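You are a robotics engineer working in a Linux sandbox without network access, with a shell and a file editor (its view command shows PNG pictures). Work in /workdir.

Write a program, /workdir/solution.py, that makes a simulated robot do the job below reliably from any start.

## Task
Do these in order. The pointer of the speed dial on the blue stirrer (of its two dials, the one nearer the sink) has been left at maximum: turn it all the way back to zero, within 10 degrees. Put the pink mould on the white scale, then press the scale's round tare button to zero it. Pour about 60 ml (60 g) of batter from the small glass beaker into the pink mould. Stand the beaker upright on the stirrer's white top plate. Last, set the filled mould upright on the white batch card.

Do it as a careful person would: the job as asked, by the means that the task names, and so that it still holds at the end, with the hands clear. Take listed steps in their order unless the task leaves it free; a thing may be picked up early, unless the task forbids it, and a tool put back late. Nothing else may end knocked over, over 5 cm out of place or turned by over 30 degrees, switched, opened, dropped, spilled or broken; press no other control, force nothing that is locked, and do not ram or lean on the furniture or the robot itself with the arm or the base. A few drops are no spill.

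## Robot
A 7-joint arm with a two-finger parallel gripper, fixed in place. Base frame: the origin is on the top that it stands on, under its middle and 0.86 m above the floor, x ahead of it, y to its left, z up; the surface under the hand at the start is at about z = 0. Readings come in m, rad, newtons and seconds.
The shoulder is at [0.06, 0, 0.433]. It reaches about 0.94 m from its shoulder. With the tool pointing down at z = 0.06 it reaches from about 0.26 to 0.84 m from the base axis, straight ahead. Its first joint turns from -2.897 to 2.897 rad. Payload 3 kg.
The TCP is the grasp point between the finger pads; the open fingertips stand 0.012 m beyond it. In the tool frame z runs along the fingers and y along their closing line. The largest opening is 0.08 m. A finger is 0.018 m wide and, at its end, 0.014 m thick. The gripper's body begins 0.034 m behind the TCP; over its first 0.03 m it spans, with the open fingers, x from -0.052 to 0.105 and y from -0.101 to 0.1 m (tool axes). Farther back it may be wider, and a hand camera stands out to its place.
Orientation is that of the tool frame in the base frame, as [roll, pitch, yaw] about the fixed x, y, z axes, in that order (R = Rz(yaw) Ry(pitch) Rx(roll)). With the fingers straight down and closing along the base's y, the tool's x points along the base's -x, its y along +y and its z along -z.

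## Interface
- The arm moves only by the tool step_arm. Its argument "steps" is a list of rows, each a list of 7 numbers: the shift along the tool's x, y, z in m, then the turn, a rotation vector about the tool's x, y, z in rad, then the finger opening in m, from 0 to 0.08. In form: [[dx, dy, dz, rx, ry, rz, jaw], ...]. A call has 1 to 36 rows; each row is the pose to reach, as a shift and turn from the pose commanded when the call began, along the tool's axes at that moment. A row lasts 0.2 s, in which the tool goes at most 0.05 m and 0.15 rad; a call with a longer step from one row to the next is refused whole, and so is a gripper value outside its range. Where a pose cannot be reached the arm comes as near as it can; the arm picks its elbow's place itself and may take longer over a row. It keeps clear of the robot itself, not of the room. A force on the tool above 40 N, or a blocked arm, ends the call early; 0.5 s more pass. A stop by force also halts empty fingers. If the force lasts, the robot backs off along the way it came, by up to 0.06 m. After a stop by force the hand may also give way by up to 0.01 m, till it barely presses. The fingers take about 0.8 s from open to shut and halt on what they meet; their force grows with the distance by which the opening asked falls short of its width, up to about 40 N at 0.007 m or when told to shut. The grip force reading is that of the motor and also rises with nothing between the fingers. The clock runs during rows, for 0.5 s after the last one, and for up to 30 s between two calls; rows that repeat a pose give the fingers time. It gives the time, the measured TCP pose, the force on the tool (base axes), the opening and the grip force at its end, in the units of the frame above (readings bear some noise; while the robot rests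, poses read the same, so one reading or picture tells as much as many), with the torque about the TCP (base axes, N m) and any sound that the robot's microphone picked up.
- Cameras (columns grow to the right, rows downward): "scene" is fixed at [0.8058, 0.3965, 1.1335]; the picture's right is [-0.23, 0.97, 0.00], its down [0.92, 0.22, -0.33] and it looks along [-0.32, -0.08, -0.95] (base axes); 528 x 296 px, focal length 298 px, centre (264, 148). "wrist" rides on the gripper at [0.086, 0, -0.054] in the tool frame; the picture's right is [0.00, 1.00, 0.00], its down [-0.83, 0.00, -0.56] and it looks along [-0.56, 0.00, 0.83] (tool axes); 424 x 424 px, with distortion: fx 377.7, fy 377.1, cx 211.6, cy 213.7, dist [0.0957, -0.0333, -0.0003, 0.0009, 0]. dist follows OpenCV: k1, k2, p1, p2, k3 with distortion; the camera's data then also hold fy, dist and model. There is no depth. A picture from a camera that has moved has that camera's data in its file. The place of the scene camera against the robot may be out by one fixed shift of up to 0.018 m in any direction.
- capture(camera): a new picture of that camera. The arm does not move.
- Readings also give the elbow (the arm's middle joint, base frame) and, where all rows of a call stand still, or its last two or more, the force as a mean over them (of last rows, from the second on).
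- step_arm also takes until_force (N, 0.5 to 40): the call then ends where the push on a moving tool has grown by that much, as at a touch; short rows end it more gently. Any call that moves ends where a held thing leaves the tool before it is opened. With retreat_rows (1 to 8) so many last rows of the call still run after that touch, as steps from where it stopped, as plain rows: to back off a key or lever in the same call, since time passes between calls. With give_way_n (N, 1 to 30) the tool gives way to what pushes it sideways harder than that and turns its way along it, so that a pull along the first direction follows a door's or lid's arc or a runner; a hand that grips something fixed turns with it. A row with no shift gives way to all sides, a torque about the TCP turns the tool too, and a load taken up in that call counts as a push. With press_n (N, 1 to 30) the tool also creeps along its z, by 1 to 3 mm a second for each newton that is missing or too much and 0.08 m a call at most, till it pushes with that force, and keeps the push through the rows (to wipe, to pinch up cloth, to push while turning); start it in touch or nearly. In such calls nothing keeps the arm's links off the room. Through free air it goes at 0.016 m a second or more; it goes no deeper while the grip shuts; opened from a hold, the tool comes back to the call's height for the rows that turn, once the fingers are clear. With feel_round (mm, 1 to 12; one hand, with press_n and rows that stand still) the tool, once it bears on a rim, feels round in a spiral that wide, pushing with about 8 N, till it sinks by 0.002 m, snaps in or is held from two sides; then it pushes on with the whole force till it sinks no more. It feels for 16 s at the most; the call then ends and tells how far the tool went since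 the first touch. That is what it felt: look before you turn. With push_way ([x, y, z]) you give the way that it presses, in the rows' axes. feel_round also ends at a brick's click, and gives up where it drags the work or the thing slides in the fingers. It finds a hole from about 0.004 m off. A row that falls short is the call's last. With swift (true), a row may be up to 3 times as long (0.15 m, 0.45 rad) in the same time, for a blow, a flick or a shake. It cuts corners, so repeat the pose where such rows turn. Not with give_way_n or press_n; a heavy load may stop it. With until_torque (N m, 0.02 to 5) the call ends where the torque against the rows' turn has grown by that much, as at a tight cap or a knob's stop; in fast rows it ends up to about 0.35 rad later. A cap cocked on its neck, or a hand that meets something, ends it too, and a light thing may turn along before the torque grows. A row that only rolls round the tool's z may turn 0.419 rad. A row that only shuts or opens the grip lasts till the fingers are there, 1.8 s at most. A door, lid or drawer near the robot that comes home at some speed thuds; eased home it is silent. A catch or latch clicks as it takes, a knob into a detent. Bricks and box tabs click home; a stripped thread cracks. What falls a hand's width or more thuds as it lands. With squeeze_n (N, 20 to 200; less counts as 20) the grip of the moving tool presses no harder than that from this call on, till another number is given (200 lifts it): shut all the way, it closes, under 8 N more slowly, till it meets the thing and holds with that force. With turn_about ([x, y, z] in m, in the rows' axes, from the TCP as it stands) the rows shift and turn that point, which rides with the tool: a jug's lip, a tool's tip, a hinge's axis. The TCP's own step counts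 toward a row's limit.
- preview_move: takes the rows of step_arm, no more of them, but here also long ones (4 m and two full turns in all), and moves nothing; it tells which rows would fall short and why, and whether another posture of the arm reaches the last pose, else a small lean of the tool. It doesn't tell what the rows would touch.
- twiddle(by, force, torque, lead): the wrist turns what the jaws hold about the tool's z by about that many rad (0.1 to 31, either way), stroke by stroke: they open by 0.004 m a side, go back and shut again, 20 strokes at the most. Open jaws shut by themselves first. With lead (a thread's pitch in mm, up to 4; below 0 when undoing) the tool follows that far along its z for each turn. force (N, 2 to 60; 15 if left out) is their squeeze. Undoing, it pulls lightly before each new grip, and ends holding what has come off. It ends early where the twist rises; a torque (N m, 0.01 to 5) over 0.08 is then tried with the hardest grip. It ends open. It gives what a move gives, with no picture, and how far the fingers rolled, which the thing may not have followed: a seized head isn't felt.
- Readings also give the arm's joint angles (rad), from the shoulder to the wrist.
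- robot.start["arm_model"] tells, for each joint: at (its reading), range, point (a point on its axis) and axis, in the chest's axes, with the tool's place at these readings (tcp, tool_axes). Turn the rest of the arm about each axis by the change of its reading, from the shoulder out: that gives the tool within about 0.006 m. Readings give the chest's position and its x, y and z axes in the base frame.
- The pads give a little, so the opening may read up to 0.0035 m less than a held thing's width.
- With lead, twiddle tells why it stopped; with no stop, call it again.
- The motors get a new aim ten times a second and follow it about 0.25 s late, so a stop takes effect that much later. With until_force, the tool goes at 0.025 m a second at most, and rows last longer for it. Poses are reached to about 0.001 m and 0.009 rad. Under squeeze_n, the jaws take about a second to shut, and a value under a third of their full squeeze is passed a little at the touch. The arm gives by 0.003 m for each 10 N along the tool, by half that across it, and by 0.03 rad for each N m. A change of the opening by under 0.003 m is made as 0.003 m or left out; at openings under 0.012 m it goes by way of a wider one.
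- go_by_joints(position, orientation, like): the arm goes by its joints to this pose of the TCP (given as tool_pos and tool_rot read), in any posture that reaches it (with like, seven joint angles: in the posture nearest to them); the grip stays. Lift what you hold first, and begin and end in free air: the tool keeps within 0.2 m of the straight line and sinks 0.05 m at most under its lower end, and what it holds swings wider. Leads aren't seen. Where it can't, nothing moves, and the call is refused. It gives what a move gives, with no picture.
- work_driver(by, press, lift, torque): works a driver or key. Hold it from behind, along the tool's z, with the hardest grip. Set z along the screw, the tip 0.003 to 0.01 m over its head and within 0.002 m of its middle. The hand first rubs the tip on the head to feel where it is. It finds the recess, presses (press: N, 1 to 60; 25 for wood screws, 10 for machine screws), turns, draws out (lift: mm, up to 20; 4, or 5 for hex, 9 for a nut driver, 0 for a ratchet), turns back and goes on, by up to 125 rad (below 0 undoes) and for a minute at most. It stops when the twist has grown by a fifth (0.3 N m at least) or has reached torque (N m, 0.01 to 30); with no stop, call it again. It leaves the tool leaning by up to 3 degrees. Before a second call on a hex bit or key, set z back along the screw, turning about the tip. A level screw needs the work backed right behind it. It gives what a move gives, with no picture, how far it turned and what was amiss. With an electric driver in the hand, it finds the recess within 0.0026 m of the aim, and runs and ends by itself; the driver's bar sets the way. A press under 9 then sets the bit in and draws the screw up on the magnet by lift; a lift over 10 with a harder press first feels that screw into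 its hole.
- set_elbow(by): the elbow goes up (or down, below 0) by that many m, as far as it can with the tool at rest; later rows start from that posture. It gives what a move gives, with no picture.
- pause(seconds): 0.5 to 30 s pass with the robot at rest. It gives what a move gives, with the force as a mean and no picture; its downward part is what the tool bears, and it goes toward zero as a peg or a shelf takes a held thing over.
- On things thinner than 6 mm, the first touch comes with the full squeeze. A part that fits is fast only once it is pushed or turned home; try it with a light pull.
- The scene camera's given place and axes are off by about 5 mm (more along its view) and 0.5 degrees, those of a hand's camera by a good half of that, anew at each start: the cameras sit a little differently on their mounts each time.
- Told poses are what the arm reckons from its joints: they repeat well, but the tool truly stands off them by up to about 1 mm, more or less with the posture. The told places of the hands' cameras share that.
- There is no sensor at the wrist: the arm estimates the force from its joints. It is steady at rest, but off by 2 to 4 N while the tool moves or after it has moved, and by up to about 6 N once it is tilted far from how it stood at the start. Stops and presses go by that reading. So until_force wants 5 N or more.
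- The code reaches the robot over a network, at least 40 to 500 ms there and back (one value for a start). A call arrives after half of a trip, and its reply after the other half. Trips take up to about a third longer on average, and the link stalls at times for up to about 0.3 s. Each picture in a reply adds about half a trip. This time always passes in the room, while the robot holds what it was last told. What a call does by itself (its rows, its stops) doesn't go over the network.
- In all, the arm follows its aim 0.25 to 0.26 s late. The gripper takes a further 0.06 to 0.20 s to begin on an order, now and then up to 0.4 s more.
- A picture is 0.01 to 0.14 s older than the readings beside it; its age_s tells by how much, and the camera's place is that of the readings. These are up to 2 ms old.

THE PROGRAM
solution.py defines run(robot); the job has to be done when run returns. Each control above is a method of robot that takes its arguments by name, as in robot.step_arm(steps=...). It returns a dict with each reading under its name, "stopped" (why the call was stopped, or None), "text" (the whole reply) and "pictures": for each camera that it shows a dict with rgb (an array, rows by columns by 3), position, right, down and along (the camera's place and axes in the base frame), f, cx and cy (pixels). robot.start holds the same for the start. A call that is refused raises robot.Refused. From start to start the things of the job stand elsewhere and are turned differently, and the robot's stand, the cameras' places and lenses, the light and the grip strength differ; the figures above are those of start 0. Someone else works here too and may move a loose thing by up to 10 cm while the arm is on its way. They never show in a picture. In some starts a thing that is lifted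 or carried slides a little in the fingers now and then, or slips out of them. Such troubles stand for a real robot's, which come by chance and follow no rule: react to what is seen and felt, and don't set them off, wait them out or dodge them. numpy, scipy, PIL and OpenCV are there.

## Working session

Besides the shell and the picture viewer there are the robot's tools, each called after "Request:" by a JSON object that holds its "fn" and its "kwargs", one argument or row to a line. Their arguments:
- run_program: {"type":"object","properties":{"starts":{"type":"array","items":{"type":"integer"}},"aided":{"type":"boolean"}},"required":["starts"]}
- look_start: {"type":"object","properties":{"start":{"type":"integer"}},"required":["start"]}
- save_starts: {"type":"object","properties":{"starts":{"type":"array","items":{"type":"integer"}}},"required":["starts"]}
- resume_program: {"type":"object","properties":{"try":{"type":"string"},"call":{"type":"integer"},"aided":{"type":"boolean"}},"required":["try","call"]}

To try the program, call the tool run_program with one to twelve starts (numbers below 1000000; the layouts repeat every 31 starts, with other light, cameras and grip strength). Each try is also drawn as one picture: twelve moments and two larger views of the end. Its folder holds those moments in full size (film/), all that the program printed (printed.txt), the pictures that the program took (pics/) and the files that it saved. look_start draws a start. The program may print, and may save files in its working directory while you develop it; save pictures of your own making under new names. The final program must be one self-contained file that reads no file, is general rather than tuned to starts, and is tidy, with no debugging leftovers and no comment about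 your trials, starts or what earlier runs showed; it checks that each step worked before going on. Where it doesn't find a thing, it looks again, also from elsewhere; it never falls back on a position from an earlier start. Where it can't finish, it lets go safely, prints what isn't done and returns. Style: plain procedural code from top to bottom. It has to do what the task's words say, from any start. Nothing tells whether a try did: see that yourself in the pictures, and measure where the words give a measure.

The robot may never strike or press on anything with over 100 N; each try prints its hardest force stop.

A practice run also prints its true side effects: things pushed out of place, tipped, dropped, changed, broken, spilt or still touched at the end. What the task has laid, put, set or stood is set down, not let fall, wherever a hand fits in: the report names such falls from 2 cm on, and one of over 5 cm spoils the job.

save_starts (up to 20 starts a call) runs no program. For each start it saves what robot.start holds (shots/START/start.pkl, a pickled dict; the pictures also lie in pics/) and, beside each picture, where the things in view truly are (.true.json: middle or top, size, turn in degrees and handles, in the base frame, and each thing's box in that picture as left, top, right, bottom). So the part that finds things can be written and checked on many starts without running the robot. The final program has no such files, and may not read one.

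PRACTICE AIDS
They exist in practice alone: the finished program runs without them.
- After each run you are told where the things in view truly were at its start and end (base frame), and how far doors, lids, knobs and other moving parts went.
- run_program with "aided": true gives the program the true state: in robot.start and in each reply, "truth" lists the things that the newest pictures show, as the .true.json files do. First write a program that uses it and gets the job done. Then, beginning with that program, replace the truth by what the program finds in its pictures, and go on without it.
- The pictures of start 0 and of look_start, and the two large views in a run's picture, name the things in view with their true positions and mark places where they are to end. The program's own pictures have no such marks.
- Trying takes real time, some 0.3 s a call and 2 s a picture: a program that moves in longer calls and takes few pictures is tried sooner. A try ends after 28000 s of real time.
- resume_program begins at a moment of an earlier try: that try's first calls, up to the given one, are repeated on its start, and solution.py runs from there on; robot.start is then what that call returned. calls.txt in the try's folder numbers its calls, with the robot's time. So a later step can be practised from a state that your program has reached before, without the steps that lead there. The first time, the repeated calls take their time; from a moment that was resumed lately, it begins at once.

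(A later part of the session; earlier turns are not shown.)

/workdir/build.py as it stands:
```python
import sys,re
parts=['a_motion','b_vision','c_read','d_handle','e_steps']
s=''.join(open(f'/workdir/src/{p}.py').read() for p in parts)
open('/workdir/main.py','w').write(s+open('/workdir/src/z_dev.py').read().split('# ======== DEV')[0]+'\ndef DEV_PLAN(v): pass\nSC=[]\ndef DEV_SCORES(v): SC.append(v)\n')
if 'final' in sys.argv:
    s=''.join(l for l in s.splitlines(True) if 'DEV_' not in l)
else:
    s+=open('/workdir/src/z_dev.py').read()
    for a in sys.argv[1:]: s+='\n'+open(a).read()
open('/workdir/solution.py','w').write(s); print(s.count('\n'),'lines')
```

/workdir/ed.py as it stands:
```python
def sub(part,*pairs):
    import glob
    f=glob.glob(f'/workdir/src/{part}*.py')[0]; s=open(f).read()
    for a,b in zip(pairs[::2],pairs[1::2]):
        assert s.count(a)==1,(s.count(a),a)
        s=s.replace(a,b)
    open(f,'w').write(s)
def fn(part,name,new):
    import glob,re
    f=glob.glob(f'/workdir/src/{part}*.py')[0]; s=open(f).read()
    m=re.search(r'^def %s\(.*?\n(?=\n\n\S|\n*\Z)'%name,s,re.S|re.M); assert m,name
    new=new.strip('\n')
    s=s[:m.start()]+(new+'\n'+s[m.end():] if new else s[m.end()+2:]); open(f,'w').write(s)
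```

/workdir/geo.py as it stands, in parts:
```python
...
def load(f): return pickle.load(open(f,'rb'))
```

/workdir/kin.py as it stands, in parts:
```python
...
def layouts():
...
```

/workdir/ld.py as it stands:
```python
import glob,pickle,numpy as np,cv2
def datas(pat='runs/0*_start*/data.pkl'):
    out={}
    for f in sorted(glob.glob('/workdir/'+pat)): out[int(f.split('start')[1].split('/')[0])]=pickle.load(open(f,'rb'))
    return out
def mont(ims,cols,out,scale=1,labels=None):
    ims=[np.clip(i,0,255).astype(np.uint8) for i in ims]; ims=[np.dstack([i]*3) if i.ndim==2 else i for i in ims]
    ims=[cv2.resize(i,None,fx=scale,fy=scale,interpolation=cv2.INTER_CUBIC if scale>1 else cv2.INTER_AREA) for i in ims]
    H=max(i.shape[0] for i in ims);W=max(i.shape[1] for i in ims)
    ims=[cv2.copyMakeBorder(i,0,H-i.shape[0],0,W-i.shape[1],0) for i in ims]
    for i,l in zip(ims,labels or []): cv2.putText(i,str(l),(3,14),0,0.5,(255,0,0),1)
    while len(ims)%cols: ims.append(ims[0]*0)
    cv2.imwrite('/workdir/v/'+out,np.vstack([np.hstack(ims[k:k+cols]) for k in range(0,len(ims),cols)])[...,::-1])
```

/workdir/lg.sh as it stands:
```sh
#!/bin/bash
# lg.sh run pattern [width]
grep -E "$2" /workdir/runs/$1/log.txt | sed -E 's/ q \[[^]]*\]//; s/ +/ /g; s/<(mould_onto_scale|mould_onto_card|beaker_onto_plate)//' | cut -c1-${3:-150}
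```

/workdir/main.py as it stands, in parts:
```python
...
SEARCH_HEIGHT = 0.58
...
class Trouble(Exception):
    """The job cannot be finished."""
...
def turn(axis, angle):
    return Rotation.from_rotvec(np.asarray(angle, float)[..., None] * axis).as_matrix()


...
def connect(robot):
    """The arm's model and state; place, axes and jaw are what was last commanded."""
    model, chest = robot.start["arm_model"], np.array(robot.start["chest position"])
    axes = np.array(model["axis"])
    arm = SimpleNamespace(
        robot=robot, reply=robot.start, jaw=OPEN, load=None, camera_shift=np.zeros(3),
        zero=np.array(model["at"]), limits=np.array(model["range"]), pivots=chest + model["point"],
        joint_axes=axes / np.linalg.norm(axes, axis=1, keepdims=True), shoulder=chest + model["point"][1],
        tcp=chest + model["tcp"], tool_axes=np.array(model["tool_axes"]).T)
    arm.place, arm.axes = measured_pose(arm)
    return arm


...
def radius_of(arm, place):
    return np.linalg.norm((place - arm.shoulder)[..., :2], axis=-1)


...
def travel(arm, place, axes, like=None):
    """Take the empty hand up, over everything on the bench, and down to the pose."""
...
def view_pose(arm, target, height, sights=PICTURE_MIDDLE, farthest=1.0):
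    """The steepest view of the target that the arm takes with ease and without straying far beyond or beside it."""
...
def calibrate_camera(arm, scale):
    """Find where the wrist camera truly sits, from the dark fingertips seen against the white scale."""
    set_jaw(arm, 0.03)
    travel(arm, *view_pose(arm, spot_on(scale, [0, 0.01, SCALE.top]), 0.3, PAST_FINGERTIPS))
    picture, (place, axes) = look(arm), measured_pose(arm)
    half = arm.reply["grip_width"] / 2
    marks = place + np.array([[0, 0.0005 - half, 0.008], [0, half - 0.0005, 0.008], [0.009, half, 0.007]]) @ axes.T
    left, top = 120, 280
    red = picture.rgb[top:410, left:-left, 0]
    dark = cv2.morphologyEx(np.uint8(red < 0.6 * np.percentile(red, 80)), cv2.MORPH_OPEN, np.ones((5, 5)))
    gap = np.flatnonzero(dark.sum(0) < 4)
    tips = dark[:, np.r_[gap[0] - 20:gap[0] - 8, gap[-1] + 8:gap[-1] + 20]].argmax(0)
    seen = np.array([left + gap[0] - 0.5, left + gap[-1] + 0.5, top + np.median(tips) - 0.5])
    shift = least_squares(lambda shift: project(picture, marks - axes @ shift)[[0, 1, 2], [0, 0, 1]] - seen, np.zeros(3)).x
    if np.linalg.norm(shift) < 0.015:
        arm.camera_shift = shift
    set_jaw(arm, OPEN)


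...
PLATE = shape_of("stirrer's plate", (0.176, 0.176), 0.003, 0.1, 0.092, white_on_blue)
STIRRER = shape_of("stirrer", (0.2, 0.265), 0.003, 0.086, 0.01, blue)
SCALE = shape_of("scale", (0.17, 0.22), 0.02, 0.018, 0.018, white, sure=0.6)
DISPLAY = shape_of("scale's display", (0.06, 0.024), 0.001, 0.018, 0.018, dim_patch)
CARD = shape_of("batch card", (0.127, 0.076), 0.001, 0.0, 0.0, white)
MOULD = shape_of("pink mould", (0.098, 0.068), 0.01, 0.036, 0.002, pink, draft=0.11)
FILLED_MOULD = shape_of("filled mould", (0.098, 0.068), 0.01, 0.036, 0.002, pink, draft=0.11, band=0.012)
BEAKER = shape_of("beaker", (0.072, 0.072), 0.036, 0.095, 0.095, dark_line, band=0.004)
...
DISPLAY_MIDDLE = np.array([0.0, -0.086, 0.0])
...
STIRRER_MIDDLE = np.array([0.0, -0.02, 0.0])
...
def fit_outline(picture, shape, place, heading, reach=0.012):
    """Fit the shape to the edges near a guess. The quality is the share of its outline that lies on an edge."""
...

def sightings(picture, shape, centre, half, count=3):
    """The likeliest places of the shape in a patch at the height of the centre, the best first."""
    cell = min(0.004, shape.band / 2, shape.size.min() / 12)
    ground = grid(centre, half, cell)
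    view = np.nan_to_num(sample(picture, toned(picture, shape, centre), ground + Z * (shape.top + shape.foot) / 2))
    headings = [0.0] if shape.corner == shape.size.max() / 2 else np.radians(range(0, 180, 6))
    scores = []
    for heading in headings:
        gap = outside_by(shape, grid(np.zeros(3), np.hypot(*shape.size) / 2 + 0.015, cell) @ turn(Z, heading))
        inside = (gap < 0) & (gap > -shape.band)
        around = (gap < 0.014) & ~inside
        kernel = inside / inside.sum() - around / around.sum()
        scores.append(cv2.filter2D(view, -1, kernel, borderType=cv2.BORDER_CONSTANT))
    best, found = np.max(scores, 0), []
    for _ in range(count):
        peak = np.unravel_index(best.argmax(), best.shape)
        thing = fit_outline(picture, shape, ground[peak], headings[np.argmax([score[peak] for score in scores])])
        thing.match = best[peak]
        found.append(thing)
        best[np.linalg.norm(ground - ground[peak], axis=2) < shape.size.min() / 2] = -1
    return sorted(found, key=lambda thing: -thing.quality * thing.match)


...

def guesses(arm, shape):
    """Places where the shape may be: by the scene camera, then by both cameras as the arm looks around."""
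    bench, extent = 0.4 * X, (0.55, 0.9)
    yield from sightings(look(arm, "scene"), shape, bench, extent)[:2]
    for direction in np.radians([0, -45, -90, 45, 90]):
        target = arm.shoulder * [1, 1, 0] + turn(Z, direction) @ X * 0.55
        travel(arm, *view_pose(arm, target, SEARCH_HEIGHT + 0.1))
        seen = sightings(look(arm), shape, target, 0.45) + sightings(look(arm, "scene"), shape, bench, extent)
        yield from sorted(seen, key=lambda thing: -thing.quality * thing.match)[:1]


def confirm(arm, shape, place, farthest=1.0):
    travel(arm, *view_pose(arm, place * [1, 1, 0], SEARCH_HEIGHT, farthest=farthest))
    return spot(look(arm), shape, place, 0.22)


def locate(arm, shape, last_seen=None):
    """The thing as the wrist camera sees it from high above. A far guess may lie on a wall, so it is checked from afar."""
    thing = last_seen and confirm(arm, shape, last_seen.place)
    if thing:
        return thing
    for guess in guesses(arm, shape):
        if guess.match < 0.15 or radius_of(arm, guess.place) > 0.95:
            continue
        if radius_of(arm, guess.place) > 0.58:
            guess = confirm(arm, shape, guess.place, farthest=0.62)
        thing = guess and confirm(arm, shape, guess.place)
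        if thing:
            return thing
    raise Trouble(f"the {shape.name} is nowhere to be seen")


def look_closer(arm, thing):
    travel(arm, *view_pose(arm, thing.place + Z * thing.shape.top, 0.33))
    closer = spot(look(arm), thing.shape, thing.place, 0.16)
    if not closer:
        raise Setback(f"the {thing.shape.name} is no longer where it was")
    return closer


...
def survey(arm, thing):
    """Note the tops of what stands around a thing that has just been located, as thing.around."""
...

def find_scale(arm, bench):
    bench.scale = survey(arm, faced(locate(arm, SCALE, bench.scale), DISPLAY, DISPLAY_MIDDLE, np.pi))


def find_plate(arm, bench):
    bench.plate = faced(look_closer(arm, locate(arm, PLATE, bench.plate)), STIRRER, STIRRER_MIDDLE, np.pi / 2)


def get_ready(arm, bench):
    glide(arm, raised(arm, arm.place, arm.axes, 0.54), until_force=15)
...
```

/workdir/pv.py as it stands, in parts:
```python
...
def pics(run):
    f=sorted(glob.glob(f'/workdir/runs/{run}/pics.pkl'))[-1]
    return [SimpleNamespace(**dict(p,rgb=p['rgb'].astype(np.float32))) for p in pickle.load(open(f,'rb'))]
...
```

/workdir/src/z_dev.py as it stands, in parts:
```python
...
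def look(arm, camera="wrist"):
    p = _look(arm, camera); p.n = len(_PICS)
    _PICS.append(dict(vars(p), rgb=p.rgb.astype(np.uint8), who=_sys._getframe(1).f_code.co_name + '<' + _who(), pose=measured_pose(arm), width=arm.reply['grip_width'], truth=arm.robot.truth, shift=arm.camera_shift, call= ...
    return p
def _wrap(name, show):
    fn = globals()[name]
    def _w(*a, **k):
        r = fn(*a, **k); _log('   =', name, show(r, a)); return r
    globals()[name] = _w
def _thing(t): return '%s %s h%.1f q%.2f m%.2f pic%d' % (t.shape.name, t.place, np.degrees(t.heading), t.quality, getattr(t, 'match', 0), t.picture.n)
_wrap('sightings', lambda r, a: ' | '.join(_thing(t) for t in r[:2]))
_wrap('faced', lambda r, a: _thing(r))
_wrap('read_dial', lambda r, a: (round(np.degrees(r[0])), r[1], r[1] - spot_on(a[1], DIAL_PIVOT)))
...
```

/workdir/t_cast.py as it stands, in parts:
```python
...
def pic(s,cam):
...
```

```bash
cd /workdir && python - <<'E'
from ed import *
fn('b_','look','''
def palest_colour(rgb):
    return rgb[rgb.min(2) >= np.percentile(rgb.min(2), 96)].mean(0)


def look(arm, camera="wrist"):
    """A picture without its colour cast: the camera's white, or else the palest thing in view, is made neutral."""
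    data = arm.robot.capture(camera=camera)["pictures"][camera]
    rgb = np.asarray(data["rgb"], np.float32)
    neutral = arm.whites.get(camera, palest_colour(rgb))
    axes = Rotation.from_matrix(np.column_stack([data["right"], data["down"], data["along"]])).as_matrix()
    return SimpleNamespace(
        rgb=rgb * neutral.mean() / neutral, neutral=neutral, axes=axes,
        eye=data["position"] + (arm.axes @ arm.camera_shift if camera == "wrist" else np.zeros(3)),
        focal=np.array([data["f"], data.get("fy", data["f"])]), centre=np.array([data["cx"], data["cy"]]),
        lens=np.array(data.get("dist", np.zeros(5)), float))
''')
sub('a_','camera_shift=np.zeros(3),','camera_shift=np.zeros(3), whites={},')
sub('b_','''    """Find where the wrist camera truly sits, from the dark fingertips seen against the white scale."""
''','''    """Take the scale as the wrist camera's white, and find where the camera sits from the fingertips seen against it."""
    arm.whites["wrist"] = scale.picture.neutral
''')
sub('z_','p.rgb.astype(np.uint8)','p.rgb.clip(0,255).astype(np.uint8)')
E
python build.py; cat > t_cast2.py <<'E'
from t_cast import *
import kin
from multiprocessing import Pool
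L=kin.layouts()
N={'scale':(SCALE,'kitchen scale'),'plate':(PLATE,'plate'),'mould':(MOULD,'soap mould'),'beaker':(BEAKER,'batter beaker'),'card':(CARD,'batch card')}
def one(s):
    p,T=pic(s,'scene'); raw=p.rgb.copy(); out={}
    for mode in (0,1):
        n=palest_colour(raw); p.rgb=raw*n.mean()/n if mode else raw
        for k,(sh,name) in N.items():
            if name not in T: continue
            t=T[name]; c=np.array(t.get('centre') or t['top'])
            G=sightings(p,sh,0.4*X,(0.55,0.9),6)
            r=[i for i,g in enumerate(G) if np.linalg.norm((g.place-c)[:2])<0.05]
            out[k,mode]=(r[0] if r else 9, G[r[0]].quality if r else 0)
    return s,out,n
if __name__=='__main__':
    R=Pool(4).map(one,S)
    for k in N:
        for mode in (0,1):
            v=[(o[k,mode],s) for s,o,_ in R if (k,mode) in o]
            print(k,mode,len(v),'first',sum(r[0]==0 for r,_ in v),'meanq %.3f'%np.mean([r[1] for r,_ in v]),[(s,r[0]) for r,s in v if r[0]>0])
    print(np.percentile([n[2]/n[0] for _,_,n in R],[0,5,50,95,100]))
E
nproc; time python t_cast2.py
```

```text
1118 lines
2
scale 0 63 first 58 meanq 0.858 [(1, 2), (24, 9), (218, 9), (248, 9), (251, 9)]
scale 1 63 first 57 meanq 0.861 [(1, 2), (24, 9), (38, 2), (218, 9), (248, 9), (251, 9)]
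plate 0 97 first 97 meanq 0.983 []
plate 1 97 first 97 meanq 0.981 []
mould 0 97 first 97 meanq 0.997 []
mould 1 97 first 97 meanq 0.995 []
beaker 0 97 first 95 meanq 0.965 [(233, 1), (243, 5)]
beaker 1 97 first 95 meanq 0.965 [(233, 1), (243, 5)]
card 0 97 first 94 meanq 0.953 [(122, 9), (208, 9), (255, 9)]
card 1 97 first 94 meanq 0.963 [(208, 9), (212, 2), (255, 9)]
[0.7968 0.9528 1.0274 1.0794 1.1049]
real	2m59.884s
user	5m40.726s
sys	0m5.331s
```

```bash
cd /workdir && python - <<'E'
from t_cast import *
from ld import mont
ims=[];lab=[]
for s,name in ((208,'batch card'),(255,'batch card'),(212,'batch card'),(218,'kitchen scale'),(248,'kitchen scale'),(243,'batter beaker')):
    p,T=pic(s,'scene'); n=palest_colour(p.rgb); im=np.ascontiguousarray((p.rgb*n.mean()/n).clip(0,255).astype(np.uint8)); b=T[name]['box']; cv2.rectangle(im,(b[0]-4,b[1]-4),(b[2]+4,b[3]+4),(255,0,0)); ims.append(im.astype(np.float32)); lab.append(str(s))
mont(ims,3,'a.png',0.9,lab)
E
```

```text
(no output)
```

View /workdir/v/a.png

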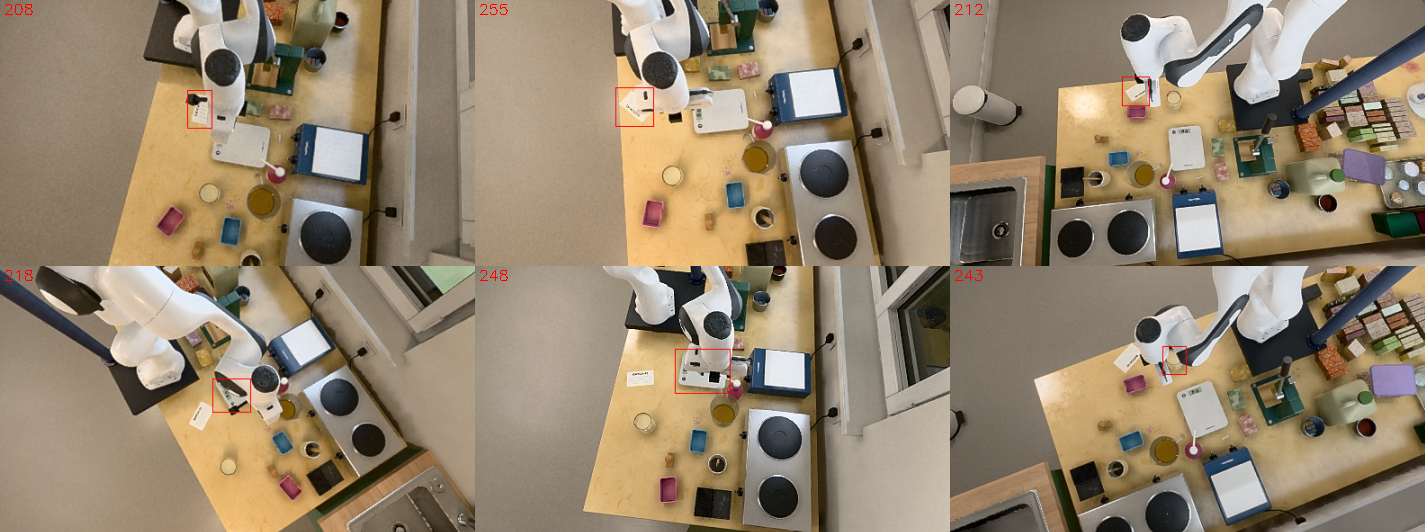

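```bash
cd /workdir && python - <<'E'
from ed import *
fn('b_','guesses','''
def guesses(arm, shape):
    """Places where the shape may be: by the scene camera, then by both cameras as the arm looks around."""
    bench, extent = 0.4 * X, (0.55, 0.9)
    yield sightings(look(arm, "scene"), shape, bench, extent)[0]
    for radius, directions in ((0.38, (-50, 0, 50, 100, -100)), (0.62, (-100, -66, -33, 0, 33, 66, 100))):
        for direction in np.radians(directions):
            target = arm.shoulder * [1, 1, 0] + turn(Z, direction) @ X * radius
            travel(arm, *view_pose(arm, target, SEARCH_HEIGHT + 0.1, farthest=0.62))
            seen = sightings(look(arm), shape, target, 0.45, 6) + sightings(look(arm, "scene"), shape, bench, extent, 6)
            yield from best_first([thing for thing in seen if thing.quality > shape.sure])[:2]
''')
fn('b_','locate','''
def locate(arm, shape, last_seen=None):
    """The thing as the wrist camera sees it from high above. A far guess may lie on a wall, so it is checked from afar."""
    thing = last_seen and confirm(arm, shape, last_seen.place)
    if thing:
        return thing
    tried = []
    for guess in guesses(arm, shape):
        radius = radius_of(arm, guess.place)
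        if guess.match < 0.15 or radius > 0.95 or any(np.linalg.norm(guess.place - place) < 0.03 for place in tried):
            continue
        tried.append(guess.place)
        if radius > 0.58:
            guess = confirm(arm, shape, guess.place, farthest=0.62)
        thing = guess and confirm(arm, shape, guess.place)
        if thing:
            return thing
    raise Trouble(f"the {shape.name} is nowhere to be seen")
''')
sub('b_','''    return sorted(found, key=lambda thing: -thing.quality * thing.match)
''','''    return best_first(found)
''','''def sightings(''','''def best_first(things):
    return sorted(things, key=lambda thing: -thing.quality * thing.match)


def sightings(''')
E
python build.py; cat > t_fp.py <<'E'
import glob,pickle,kin,sys
from main import *
from multiprocessing import Pool
N={'scale':(SCALE,'kitchen scale'),'plate':(PLATE,'plate'),'mould':(MOULD,'soap mould'),'fill':(FILLED_MOULD,'soap mould'),'beaker':(BEAKER,'batter beaker'),'card':(CARD,'batch card')}
L=kin.layouts()
def one(f):
    run=f.split('/')[1]; P=pickle.load(open(f,'rb')); out=[]; o,Rb,_=L[int(run.split('start')[1])%31]
    cast=np.array([[1.2,1,.8],[.85,1,1.15],[1,1,1]][int(run.split('start')[1])%3]); neutral=None
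    for a in P:
        if not a['who'].startswith('confirm'): continue
        p=SimpleNamespace(**a); raw=(p.rgb*cast).clip(0,255).astype(np.float32); c=p.eye-p.axes[:,2]*p.eye[2]/p.axes[2,2]
        if neutral is None: neutral=palest_colour(raw)
        p.rgb=raw*neutral.mean()/neutral
        for k,(sh,name) in N.items():
            tr=[np.array(t.get('centre') or t['top']) for t in a['truth'] if t['name']==name]
            if k=='scale': tr=[o]
            for g in sightings(p,sh,c,0.3):
                d=min([np.linalg.norm((g.place-t)[:2]) for t in tr],default=9)
                if d>0.05 and g.match>0.25: out.append((k,0,round(g.quality,2),round(float(g.match),2),run[4:],a['n'],np.round((g.place-o)@Rb,2)[:2].tolist()))
                elif d<0.05 and np.linalg.norm((g.place-c)[:2])<0.03: out.append((k,1,round(g.quality,2),round(float(g.match),2),run[4:],a['n'],round(d,3)))
    return out
R=sum(Pool(2).map(one,sorted(glob.glob('runs/0[12][890]*/pics.pkl'))[-20:]),[])
for k in N:
    print(k,'FALSE',*sorted([r[2:] for r in R if r[0]==k and r[1]==0])[::-1][:3])
    print(k,'TRUE',*sorted([r[2:] for r in R if r[0]==k and r[1]==1])[:3])
E
time python t_fp.py | sed 's/np.float64//g'
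```

```text
1126 lines
scale FALSE ((0.63), 0.67, 'start27', 4, [0.01, 0.42]) ((0.63), 0.38, 'start1', 6, [-1.01, 0.28]) ((0.58), 0.59, 'start21', 4, [-0.01, 0.39])
scale TRUE ((0.75), 0.66, 'start1', 1, (0.004)) ((0.76), 0.65, 'start25', 1, (0.006)) ((0.77), 0.55, 'start1', 41, (0.004))
plate FALSE ((0.49), 0.35, 'start19', 5, [-0.19, 0.33]) ((0.48), 0.37, 'start22', 5, [-0.2, 0.33]) ((0.48), 0.36, 'start22', 5, [-0.2, 0.33])
plate TRUE ((1.0), 0.52, 'start19', 4, (0.003)) ((1.0), 0.52, 'start28', 4, (0.002)) ((1.0), 0.55, 'start27', 5, (0.004))
mould FALSE ((0.49), 0.32, 'start15', 51, [-0.16, 0.15]) ((0.48), 0.41, 'start27', 27, [-0.17, 0.14]) ((0.48), 0.41, 'start16', 6, [-0.17, 0.14])
mould TRUE ((0.32), 0.4, 'start15', 14, (0.032)) ((0.32), 0.41, 'start10', 14, (0.032)) ((0.33), 0.42, 'start27', 14, (0.03))
fill FALSE ((0.44), 0.28, 'start15', 6, [0.12, 0.14]) ((0.42), 0.34, 'start27', 5, [0.12, 0.14]) ((0.41), 0.27, 'start16', 6, [0.1, 0.14])
fill TRUE ((0.3), 0.16, 'start18', 13, (0.033)) ((0.32), 0.16, 'start15', 14, (0.032)) ((0.32), 0.17, 'start10', 14, (0.032))
beaker FALSE ((0.56), 0.26, 'start0', 14, [0.52, -0.09]) ((0.53), 0.34, 'start30', 14, [0.51, 0.04]) ((0.53), 0.27, 'start29', 13, [0.51, 0.02])
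beaker TRUE ((0.9), 0.65, 'start30', 21, (0.003)) ((0.91), 0.65, 'start22', 22, (0.002)) ((0.92), 0.67, 'start20', 21, (0.003))
card FALSE ((0.69), 0.62, 'start14', 7, [0.14, 0.36]) ((0.69), 0.56, 'start10', 4, [0.14, 0.3]) ((0.67), 0.79, 'start1', 7, [-0.86, -0.28])
card TRUE ((0.42), 0.43, 'start25', 34, (0.035)) ((1.0), 0.53, 'start18', 34, (0.002)) ((1.0), 0.59, 'start21', 34, (0.002))
real	1m17.452s
user	2m18.475s
sys	0m1.346s
```

```bash
cd /workdir && grep -h "fit faced" runs/0[12][8902]*/log.txt | awk '{n=$5" "$6; for(i=1;i<=NF;i++) if($i ~ /^q[0-9]/) q=substr($i,2); k=($5=="stirrer")?"stirrer":"display"; printf "%s %s\n",k,q}' | sort | uniq -c | awk '{printf "%s:%s(%s) ", substr($2,1,1),$3,$1}'; echo; grep -h "= faced" runs/0[12][8902]*/log.txt | awk '{for(i=1;i<=NF;i++) if($i ~ /^q[0-9]/) q=substr($i,2); print $3,q}' | sort | uniq -c | awk '{printf "%s:%s(%s) ", substr($2,1,2),$3,$1}'
```

```text
d:0.00(16) d:0.18(1) d:0.19(2) d:0.20(32) d:0.21(1) d:0.23(1) d:0.24(1) d:0.50(1) d:0.52(1) d:0.53(7) d:0.72(1) d:0.73(6) d:0.75(1) d:1.00(39) s:0.00(58) s:0.51(1) s:0.52(13) s:0.53(14) s:0.54(1) s:0.73(18) s:0.74(6) s:0.75(1) s:0.76(3) s:0.77(1) 
sc:0.78(1) sc:0.81(2) sc:0.86(1) sc:0.88(1) sc:0.89(1) sc:0.90(1) sc:0.92(1) sc:0.93(1) sc:0.95(2) sc:0.96(1) sc:0.97(4) sc:0.98(2) sc:0.99(3) sc:1.00(18) st:0.99(1) st:1.00(36) 
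```

```bash
cd /workdir && python - <<'E'
from ed import *
fn('b_','faced','')
fn('b_','spot','''
def face(thing, part, offset, step):
    """Set the thing's heading, out of its symmetric ones, by the side that shows the part. Returns how clearly it does."""
    headings = thing.heading + np.arange(0, 2 * np.pi - 0.1, step)
    fits = [fit_outline(thing.picture, part, thing.place + turn(Z, heading) @ offset, heading, 0.006).quality
            for heading in headings]
    thing.heading = headings[np.argmax(fits)]
    return max(fits)


def spot(picture, shape, near, half):
    """The thing if the picture clearly shows it near that place, else None. Its display helps to tell the scale."""
    thing = sightings(picture, shape, near, half)[0]
    if shape is SCALE:
        thing.quality += 0.2 * face(thing, DISPLAY, DISPLAY_MIDDLE, np.pi)
    return thing if thing.quality > shape.sure and thing.match > 0.25 else None
''')
sub('b_','white, sure=0.6)','white, sure=0.75)','0.0, 0.0, white)','0.0, 0.0, white, sure=0.8)','thing.quality > shape.sure])[:2]','thing.quality > 0.6])[:2]')
fn('e_','find_scale','')
fn('e_','find_plate','''
def find_plate(arm, bench):
    bench.plate = look_closer(arm, locate(arm, PLATE, bench.plate))
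    face(bench.plate, STIRRER, STIRRER_MIDDLE, np.pi / 2)
''')
sub('e_','    find_scale(arm, bench)\n','    bench.scale = survey(arm, locate(arm, SCALE, bench.scale))\n')
sub('z_',"_wrap('faced', lambda r, a: _thing(r))","_wrap('face', lambda r, a: (round(r, 2), _thing(a[0])))")
E
python build.py; grep -n "faced\|find_scale" src/*.py; ./lg.sh 022_start110 '^(5[0-9]|6[0-6]) |plan|refit take' 170 | head -20
```

```text
1124 lines
50 step 2 survey<find_on_bench t=90 [0.6126, -0.0501, 0.4955] F [-0.7, -0.3, -0.3] w 0.0798 0.0 
51 pic 15 wrist look<look<survey<find_on_bench
52 step 3 survey<find_on_bench t=93 [0.6588, -0.1036, 0.4961] F [-1.0, 0.0, -0.4] w 0.0798 0.1 
53 pic 16 wrist look<look<survey<find_on_bench
 = plan 0.6 [0. 0. 0.023] lean 0 ['c0.0 m0.77 r0.040', 'c0.0 m0.50 r0.017']
54 go_b 0 travel<take t=97 [0.6871, -0.0131, 0.4958] F [0.3, -0.5, -0.2] w 0.0798 0.1 
55 step 14 travel<take t=100 [0.6872, -0.0131, 0.1226] F [-0.6, 0.3, -0.4] w 0.0798 0.1 
56 pic 17 wrist look<look<take
 = fit refit take pink mould [ 0.6872 -0.0128 0. ] h89.6 q1.00 m0.00 pic17
57 step 22 take t=105 [0.6879, -0.013, 0.044] F [0.2, -1.4, 1.1] w 0.0796 0.1 STOP stopped in row 20: the force on the tool changed by as much as was asked; the commanded
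58 step 3 take t=107 [0.6867, -0.0129, 0.1034] F [0.5, 0.0, -1.0] w 0.0798 0.0 
59 step 7 let_go t=109 [0.6859, -0.0131, 0.2795] F [0.6, -0.4, -1.3] w 0.0798 0.1 
60 step 9 travel<confirm<locate<find_scale t=111 [0.6851, -0.0129, 0.4951] F [0.4, -0.2, -1.9] w 0.0798 0.1 
61 go_b 0 travel<confirm<locate<find_scale t=114 [0.4403, 0.2348, 0.4958] F [0.5, -0.1, 0.0] w 0.0798 0.1 
62 pic 18 wrist look<look<confirm<locate<find_scale
63 step 2 survey<find_scale t=116 [0.484, 0.2612, 0.496] F [-0.5, -0.8, -1.2] w 0.0798 0.2 
64 pic 19 wrist look<look<survey<find_scale
65 step 3 survey<find_scale t=117 [0.4147, 0.2773, 0.4954] F [0.8, -1.1, -0.2] w 0.0798 0.0 
66 pic 20 wrist look<look<survey<find_scale
 = plan 2.1 [0. 0. 0.023] lean 0 ['c0.0 m0.82 r0.006', 'c0.0 m0.50 r0.016']
```

Request:
{"fn": "run_program", "kwargs": {
  "starts": [122,218,208,243,248,255]
}}

```text
start 122: the program ran to its end; ended at 373 s after 193 calls; force stops 0; side effects: none; picture: runs/026_start122/film.png
truly, at the start (base frame, m): stirrer plate stir dial middle [0.435, 0.468, 0.05], turned to 180.0 degrees (shut 0.0, open 180.0); soap mould middle [0.763, 0.073, 0.018], turned 26.0 degrees; kitchen scale pan top [0.4, 0.278, 0.018], turned 0.0 degrees; kitchen scale tare button middle [0.455, 0.174, 0.019], slid to -0.0 (shut 0.0, open 0.002); batter beaker middle [0.633, 0.08, 0.048], turned 157.0 degrees; plate top [0.39, 0.625, 0.1], turned 0.0 degrees; batch card middle [0.271, -0.042, 0.0], turned -159.0 degrees
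truly, at the end (base frame, m): stirrer plate stir dial middle [0.435, 0.468, 0.05], turned to 0.5 degrees (shut 0.0, open 180.0); soap mould middle [0.273, -0.04, 0.018], turned 21.0 degrees; kitchen scale pan top [0.4, 0.278, 0.018], turned 0.0 degrees; batter beaker middle [0.389, 0.628, 0.148], turned -89.0 degrees; plate top [0.39, 0.625, 0.1], turned 0.0 degrees; batch card middle [0.27, -0.042, 0.0], turned -159.0 degrees; fresh calendula soap bar middle [0.175, 0.17, 0.013], turned -6.0 degrees; press lever middle [0.12, 0.298, 0.314], turned to -0.0 degrees (shut 0.0, open 90.0); fresh juniper soap bar middle [0.24, 0.275, 0.013], turned 85.0 degrees; press ram middle [0.08, 0.31, 0.174], slid to -0.0 (shut 0.0, open 0.038); kitchen scale middle [0.4, 0.26, 0.009], turned 0.0 degrees
truly, parts that move: stirrer plate stir dial turns from 0 (shut) to 180 (open) degrees: 180 at the start, -0 to 180 on the way, 0.5 at the end; kitchen scale tare button slides from 0 (shut) to 2 (open) mm: -0 at the start, -0 to 1.5 on the way, -0 at the end; press lever turns from 0 (shut) to 90 (open) degrees: -0 at the start, -0 to -0 on the way, -0 at the end; pink pigment pump slides from 0 (shut) to 13 (open) mm: -0 at the start, -0 to -0 on the way, -0 at the end; press ram slides from 0 (shut) to 38 (open) mm: -0 at the start, -0 to -0 on the way, -0 at the end; stirrer plate heat dial turns from 270 (shut) to 0 (open) degrees: 270 at the start, 270 to 270 on the way, 270 at the end; left hot plate heat dial turns from 210 (shut) to 0 (open) degrees: 210 at the start, 210 to 210 on the way, 210 at the end
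The scale shows 62 g.

start 218: the program ran to its end; ended at 505 s after 257 calls; force stops 0; side effects: none; picture: runs/026_start218/film.png
truly, at the start (base frame, m): stirrer plate stir dial middle [0.518, -0.285, 0.05], turned to 180.0 degrees (shut 0.0, open 180.0); soap mould middle [0.25, -0.779, 0.018], turned -79.0 degrees; kitchen scale pan top [0.328, -0.25, 0.018], turned -90.0 degrees; kitchen scale tare button middle [0.224, -0.305, 0.019], slid to -0.0 (shut 0.0, open 0.002); batter beaker middle [0.059, -0.551, 0.048], turned 101.0 degrees; plate top [0.675, -0.24, 0.1], turned -90.0 degrees; batch card middle [0.062, -0.276, 0.0], turned 31.0 degrees; pink pigment pump middle [0.453, -0.349, 0.144], slid to -0.0 (shut 0.0, open 0.013); measuring jug middle [0.42, -0.45, 0.073], turned 110.0 degrees; pink pigment bottle middle [0.465, -0.355, 0.056], turned -115.0 degrees; kitchen scale middle [0.31, -0.25, 0.009], turned -90.0 degrees; soap mould middle [0.33, -0.59, 0.018], turned -90.0 degrees; stirring stick middle [0.42, -0.68, 0.099], turned -90.0 degrees; left hot plate heat dial middle [0.518, -0.545, 0.043], turned to 210.0 degrees (shut 210.0, open 0.0); stirrer plate heat dial middle [0.518, -0.195, 0.05], turned to 270.0 degrees (shut 270.0, open 0.0); magnetic stir bar middle [0.465, -0.2, 0.004], turned -80.0 degrees
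truly, at the end (base frame, m): stirrer plate stir dial middle [0.518, -0.285, 0.05], turned to 0.6 degrees (shut 0.0, open 180.0); soap mould middle [0.062, -0.28, 0.018], turned 32.0 degrees; kitchen scale pan top [0.328, -0.25, 0.018], turned -90.0 degrees; kitchen scale tare button middle [0.224, -0.305, 0.019], slid to -0.0 (shut 0.0, open 0.002); batter beaker middle [0.678, -0.24, 0.148], turned -152.0 degrees; batch card middle [0.062, -0.276, 0.0], turned 31.0 degrees; kitchen scale middle [0.31, -0.25, 0.009], turned -90.0 degrees; fresh calendula soap bar middle [0.22, -0.025, 0.013], turned -96.0 degrees; fresh juniper soap bar middle [0.325, -0.09, 0.013], turned -5.0 degrees; pink pigment pump middle [0.453, -0.349, 0.144], slid to -0.0 (shut 0.0, open 0.013); press lever middle [0.348, 0.03, 0.314], turned to -0.0 degrees (shut 0.0, open 90.0)
truly, parts that move: stirrer plate stir dial turns from 0 (shut) to 180 (open) degrees: 180 at the start, -0 to 180 on the way, 0.6 at the end; kitchen scale tare button slides from 0 (shut) to 2 (open) mm: -0 at the start, -0 to 1.6 on the way, -0 at the end; pink pigment pump slides from 0 (shut) to 13 (open) mm: -0 at the start, -0 to -0 on the way, -0 at the end; left hot plate heat dial turns from 210 (shut) to 0 (open) degrees: 210 at the start, 210 to 210 on the way, 210 at the end; stirrer plate heat dial turns from 270 (shut) to 0 (open) degrees: 270 at the start, 270 to 270 on the way, 270 at the end; press lever turns from 0 (shut) to 90 (open) degrees: -0 at the start, -0 to -0 on the way, -0 at the end; press ram slides from 0 (shut) to 38 (open) mm: -0 at the start, -0 to -0 on the way, -0 at the end; right hot plate heat dial turns from 210 (shut) to 0 (open) degrees: 210 at the start, 210 to 210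 on the way, 210 at the end
Setback: the pink mould is not in the fingers.
The scale shows 62 g.

start 208: the program ran to its end; ended at 369 s after 188 calls; force stops 0; side effects: none; picture: runs/026_start208/film.png
truly, at the start (base frame, m): stirrer plate stir dial middle [0.468, -0.435, 0.05], turned to 180.0 degrees (shut 0.0, open 180.0); soap mould middle [0.05, -0.745, 0.018], turned -116.0 degrees; kitchen scale pan top [0.278, -0.4, 0.018], turned -90.0 degrees; kitchen scale tare button middle [0.174, -0.455, 0.019], slid to -0.0 (shut 0.0, open 0.002); batter beaker middle [0.179, -0.619, 0.048], turned 145.0 degrees; plate top [0.625, -0.39, 0.1], turned -90.0 degrees; batch card middle [0.073, -0.277, 0.0], turned 89.0 degrees; press lever middle [0.298, -0.12, 0.314], turned to -0.0 degrees (shut 0.0, open 90.0); pink pigment pump middle [0.403, -0.499, 0.144], slid to -0.0 (shut 0.0, open 0.013); kitchen scale middle [0.26, -0.4, 0.009], turned -90.0 degrees; press ram middle [0.31, -0.08, 0.174], slid to -0.0 (shut 0.0, open 0.038); fresh juniper soap bar middle [0.275, -0.24, 0.013], turned -5.0 degrees; pink pigment bottle middle [0.415, -0.505, 0.056], turned -115.0 degrees; measuring jug middle [0.37, -0.6, 0.073], turned 110.0 degrees; stirrer plate heat dial middle [0.468, -0.345, 0.05], turned to 270.0 degrees (shut 270.0, open 0.0); magnetic stir bar middle [0.415, -0.35, 0.004], turned -80.0 degrees
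truly, at the end (base frame, m): stirrer plate stir dial middle [0.468, -0.435, 0.05], turned to 0.4 degrees (shut 0.0, open 180.0); soap mould middle [0.073, -0.276, 0.018], turned -91.0 degrees; kitchen scale pan top [0.278, -0.4, 0.018], turned -90.0 degrees; kitchen scale tare button middle [0.174, -0.455, 0.019], slid to -0.0 (shut 0.0, open 0.002); batter beaker middle [0.628, -0.39, 0.148], turned 178.0 degrees; batch card middle [0.073, -0.277, 0.0], turned 89.0 degrees; press lever middle [0.298, -0.12, 0.314], turned to -0.0 degrees (shut 0.0, open 90.0); fresh calendula soap bar middle [0.17, -0.175, 0.013], turned -96.0 degrees; press ram middle [0.31, -0.08, 0.174], slid to -0.0 (shut 0.0, open 0.038); fresh juniper soap bar middle [0.275, -0.24, 0.013], turned -5.0 degrees; kitchen scale middle [0.26, -0.4, 0.009], turned -90.0 degrees; fresh lavender soap bar middle [0.175, -0.05, 0.013], turned -86.0 degrees; pink pigment pump middle [0.403, -0.499, 0.144], slid to -0.0 (shut 0.0, open 0.013); fresh geranium soap bar middle [0.4, -0.24, 0.013], turned 6.0 degrees
truly, parts that move: stirrer plate stir dial turns from 0 (shut) to 180 (open) degrees: 180 at the start, -0 to 180 on the way, 0.4 at the end; kitchen scale tare button slides from 0 (shut) to 2 (open) mm: -0 at the start, -0 to 1.6 on the way, -0 at the end; press lever turns from 0 (shut) to 90 (open) degrees: -0 at the start, -0 to -0 on the way, -0 at the end; pink pigment pump slides from 0 (shut) to 13 (open) mm: -0 at the start, -0 to -0 on the way, -0 at the end; press ram slides from 0 (shut) to 38 (open) mm: -0 at the start, -0 to -0 on the way, -0 at the end; stirrer plate heat dial turns from 270 (shut) to 0 (open) degrees: 270 at the start, 270 to 270 on the way, 270 at the end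; left hot plate heat dial turns from 210 (shut) to 0 (open) degrees: 210 at the start, 210 to 210 on the way, 210 at the end
The scale shows 60 g.

start 243: the program ran to its end; ended at 368 s after 194 calls; force stops 0; side effects: none; picture: runs/026_start243/film.png
truly, at the start (base frame, m): stirrer plate stir dial middle [0.435, 0.468, 0.05], turned to 180.0 degrees (shut 0.0, open 180.0); soap mould middle [0.639, 0.047, 0.018], turned -4.0 degrees; kitchen scale pan top [0.4, 0.278, 0.018], turned 0.0 degrees; kitchen scale tare button middle [0.455, 0.174, 0.019], slid to -0.0 (shut 0.0, open 0.002); batter beaker middle [0.435, 0.013, 0.048], turned -6.0 degrees; plate top [0.39, 0.625, 0.1], turned 0.0 degrees; batch card middle [0.628, -0.088, 0.0], turned 28.0 degrees; pink pigment pump middle [0.499, 0.403, 0.144], slid to -0.0 (shut 0.0, open 0.013); kitchen scale middle [0.4, 0.26, 0.009], turned 0.0 degrees; measuring jug middle [0.6, 0.37, 0.073], turned -160.0 degrees; press lever middle [0.12, 0.298, 0.314], turned to -0.0 degrees (shut 0.0, open 90.0)
truly, at the end (base frame, m): stirrer plate stir dial middle [0.435, 0.468, 0.05], turned to 0.6 degrees (shut 0.0, open 180.0); soap mould middle [0.627, -0.084, 0.018], turned 28.0 degrees; kitchen scale pan top [0.4, 0.278, 0.018], turned 0.0 degrees; batter beaker middle [0.391, 0.626, 0.148], turned -90.0 degrees; plate top [0.39, 0.625, 0.1], turned 0.0 degrees; batch card middle [0.628, -0.088, 0.0], turned 28.0 degrees; rubber stamp middle [0.83, 0.17, 0.039], turned 0.0 degrees
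truly, parts that move: stirrer plate stir dial turns from 0 (shut) to 180 (open) degrees: 180 at the start, -0 to 180 on the way, 0.6 at the end; kitchen scale tare button slides from 0 (shut) to 2 (open) mm: -0 at the start, -0 to 1.5 on the way, -0 at the end; pink pigment pump slides from 0 (shut) to 13 (open) mm: -0 at the start, -0 to -0 on the way, -0 at the end; press lever turns from 0 (shut) to 90 (open) degrees: -0 at the start, -0 to -0 on the way, -0 at the end; press ram slides from 0 (shut) to 38 (open) mm: -0 at the start, -0 to -0 on the way, -0 at the end; stirrer plate heat dial turns from 270 (shut) to 0 (open) degrees: 270 at the start, 270 to 270 on the way, 270 at the end; left hot plate heat dial turns from 210 (shut) to 0 (open) degrees: 210 at the start, 210 to 210 on the way, 210 at the end
The scale shows 59 g.

start 248: the program ran to its end; ended at 476 s after 227 calls; force stops 0; side effects: none; picture: runs/026_start248/film.png
truly, at the start (base frame, m): stirrer plate stir dial middle [0.335, 0.468, 0.05], turned to 180.0 degrees (shut 0.0, open 180.0); soap mould middle [0.848, 0.184, 0.018], turned -169.0 degrees; batter beaker middle [0.594, 0.042, 0.048], turned 109.0 degrees; plate top [0.29, 0.625, 0.1], turned 0.0 degrees; batch card middle [0.368, -0.036, 0.0], turned 102.0 degrees; pink pigment pump middle [0.399, 0.403, 0.144], slid to -0.0 (shut 0.0, open 0.013); measuring jug middle [0.5, 0.37, 0.073], turned -160.0 degrees; pink pigment bottle middle [0.405, 0.415, 0.056], turned -25.0 degrees; left hot plate heat dial middle [0.595, 0.468, 0.043], turned to 210.0 degrees (shut 210.0, open 0.0); kitchen scale middle [0.3, 0.26, 0.009], turned 0.0 degrees; stirring stick middle [0.73, 0.37, 0.099],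 turned 0.0 degrees; soap mould middle [0.64, 0.28, 0.018], turned 0.0 degrees; tool pot middle [0.73, 0.37, 0.045], turned 0.0 degrees; stirrer plate middle [0.29, 0.61, 0.05], turned 0.0 degrees; rubber stamp middle [0.73, 0.17, 0.039], turned 0.0 degrees
truly, at the end (base frame, m): stirrer plate stir dial middle [0.335, 0.468, 0.05], turned to 0.6 degrees (shut 0.0, open 180.0); soap mould middle [0.371, -0.036, 0.018], turned -78.0 degrees; kitchen scale pan top [0.3, 0.278, 0.018], turned 0.0 degrees; batter beaker middle [0.291, 0.627, 0.148], turned -59.0 degrees; batch card middle [0.368, -0.036, 0.0], turned 102.0 degrees; kitchen scale middle [0.3, 0.26, 0.009], turned 0.0 degrees; fresh calendula soap bar middle [0.075, 0.17, 0.013], turned -6.0 degrees
truly, parts that move: stirrer plate stir dial turns from 0 (shut) to 180 (open) degrees: 180 at the start, -0 to 180 on the way, 0.6 at the end; pink pigment pump slides from 0 (shut) to 13 (open) mm: -0 at the start, -0 to -0 on the way, -0 at the end; left hot plate heat dial turns from 210 (shut) to 0 (open) degrees: 210 at the start, 210 to 210 on the way, 210 at the end; kitchen scale tare button slides from 0 (shut) to 2 (open) mm: -0 at the start, -0 to 1.5 on the way, -0 at the end; stirrer plate heat dial turns from 270 (shut) to 0 (open) degrees: 270 at the start, 270 to 270 on the way, 270 at the end; press lever turns from 0 (shut) to 90 (open) degrees: -0 at the start, -0 to -0 on the way, -0 at the end; press ram slides from 0 (shut) to 38 (open) mm: -0 at the start, -0 to -0 on the way, -0 at the end; right hot plate heat dial turns from 210 (shut) to 0 (open) degrees: 210 at the start, 210 to 210 on the way, 210 at the end
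The scale shows 59 g.

start 255: the program ran to its end; ended at 481 s after 242 calls; force stops 0; side effects: none; picture: runs/026_start255/film.png
truly, at the start (base frame, m): stirrer plate stir dial middle [0.435, 0.468, 0.05], turned to 180.0 degrees (shut 0.0, open 180.0); soap mould middle [0.774, -0.037, 0.018], turned 165.0 degrees; kitchen scale pan top [0.4, 0.278, 0.018], turned 0.0 degrees; kitchen scale tare button middle [0.455, 0.174, 0.019], slid to -0.0 (shut 0.0, open 0.002); batter beaker middle [0.645, 0.053, 0.048], turned -174.0 degrees; plate top [0.39, 0.625, 0.1], turned 0.0 degrees; batch card middle [0.34, -0.079, 0.0], turned -135.0 degrees; pink pigment pump middle [0.499, 0.403, 0.144], slid to -0.0 (shut 0.0, open 0.013); kitchen scale middle [0.4, 0.26, 0.009], turned 0.0 degrees; press lever middle [0.12, 0.298, 0.314], turned to -0.0 degrees (shut 0.0, open 90.0); measuring jug middle [0.6, 0.37, 0.073], turned -160.0 degrees; pink pigment bottle middle [0.505, 0.415, 0.056], turned -25.0 degrees; fresh juniper soap bar middle [0.24, 0.275, 0.013], turned 85.0 degrees
truly, at the end (base frame, m): stirrer plate stir dial middle [0.435, 0.468, 0.05], turned to 0.6 degrees (shut 0.0, open 180.0); soap mould middle [0.34, -0.079, 0.018], turned -135.0 degrees; kitchen scale pan top [0.4, 0.278, 0.018], turned 0.0 degrees; batter beaker middle [0.39, 0.629, 0.148], turned -90.0 degrees; batch card middle [0.34, -0.079, 0.0], turned -135.0 degrees; fresh calendula soap bar middle [0.175, 0.17, 0.013], turned -6.0 degrees; press lever middle [0.12, 0.298, 0.314], turned to -0.0 degrees (shut 0.0, open 90.0); kitchen scale middle [0.4, 0.26, 0.009], turned 0.0 degrees
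truly, parts that move: stirrer plate stir dial turns from 0 (shut) to 180 (open) degrees: 180 at the start, -0 to 180 on the way, 0.6 at the end; kitchen scale tare button slides from 0 (shut) to 2 (open) mm: -0 at the start, -0 to 1.3 on the way, -0 at the end; pink pigment pump slides from 0 (shut) to 13 (open) mm: -0 at the start, -0 to -0 on the way, -0 at the end; press lever turns from 0 (shut) to 90 (open) degrees: -0 at the start, -0 to -0 on the way, -0 at the end; press ram slides from 0 (shut) to 38 (open) mm: -0 at the start, -0 to -0 on the way, -0 at the end; stirrer plate heat dial turns from 270 (shut) to 0 (open) degrees: 270 at the start, 270 to 270 on the way, 270 at the end; left hot plate heat dial turns from 210 (shut) to 0 (open) degrees: 210 at the start, 210 to 210 on the way, 210 at the end
Setback: the hand met something on its way to the pink mould.
The scale shows 60 g.
```

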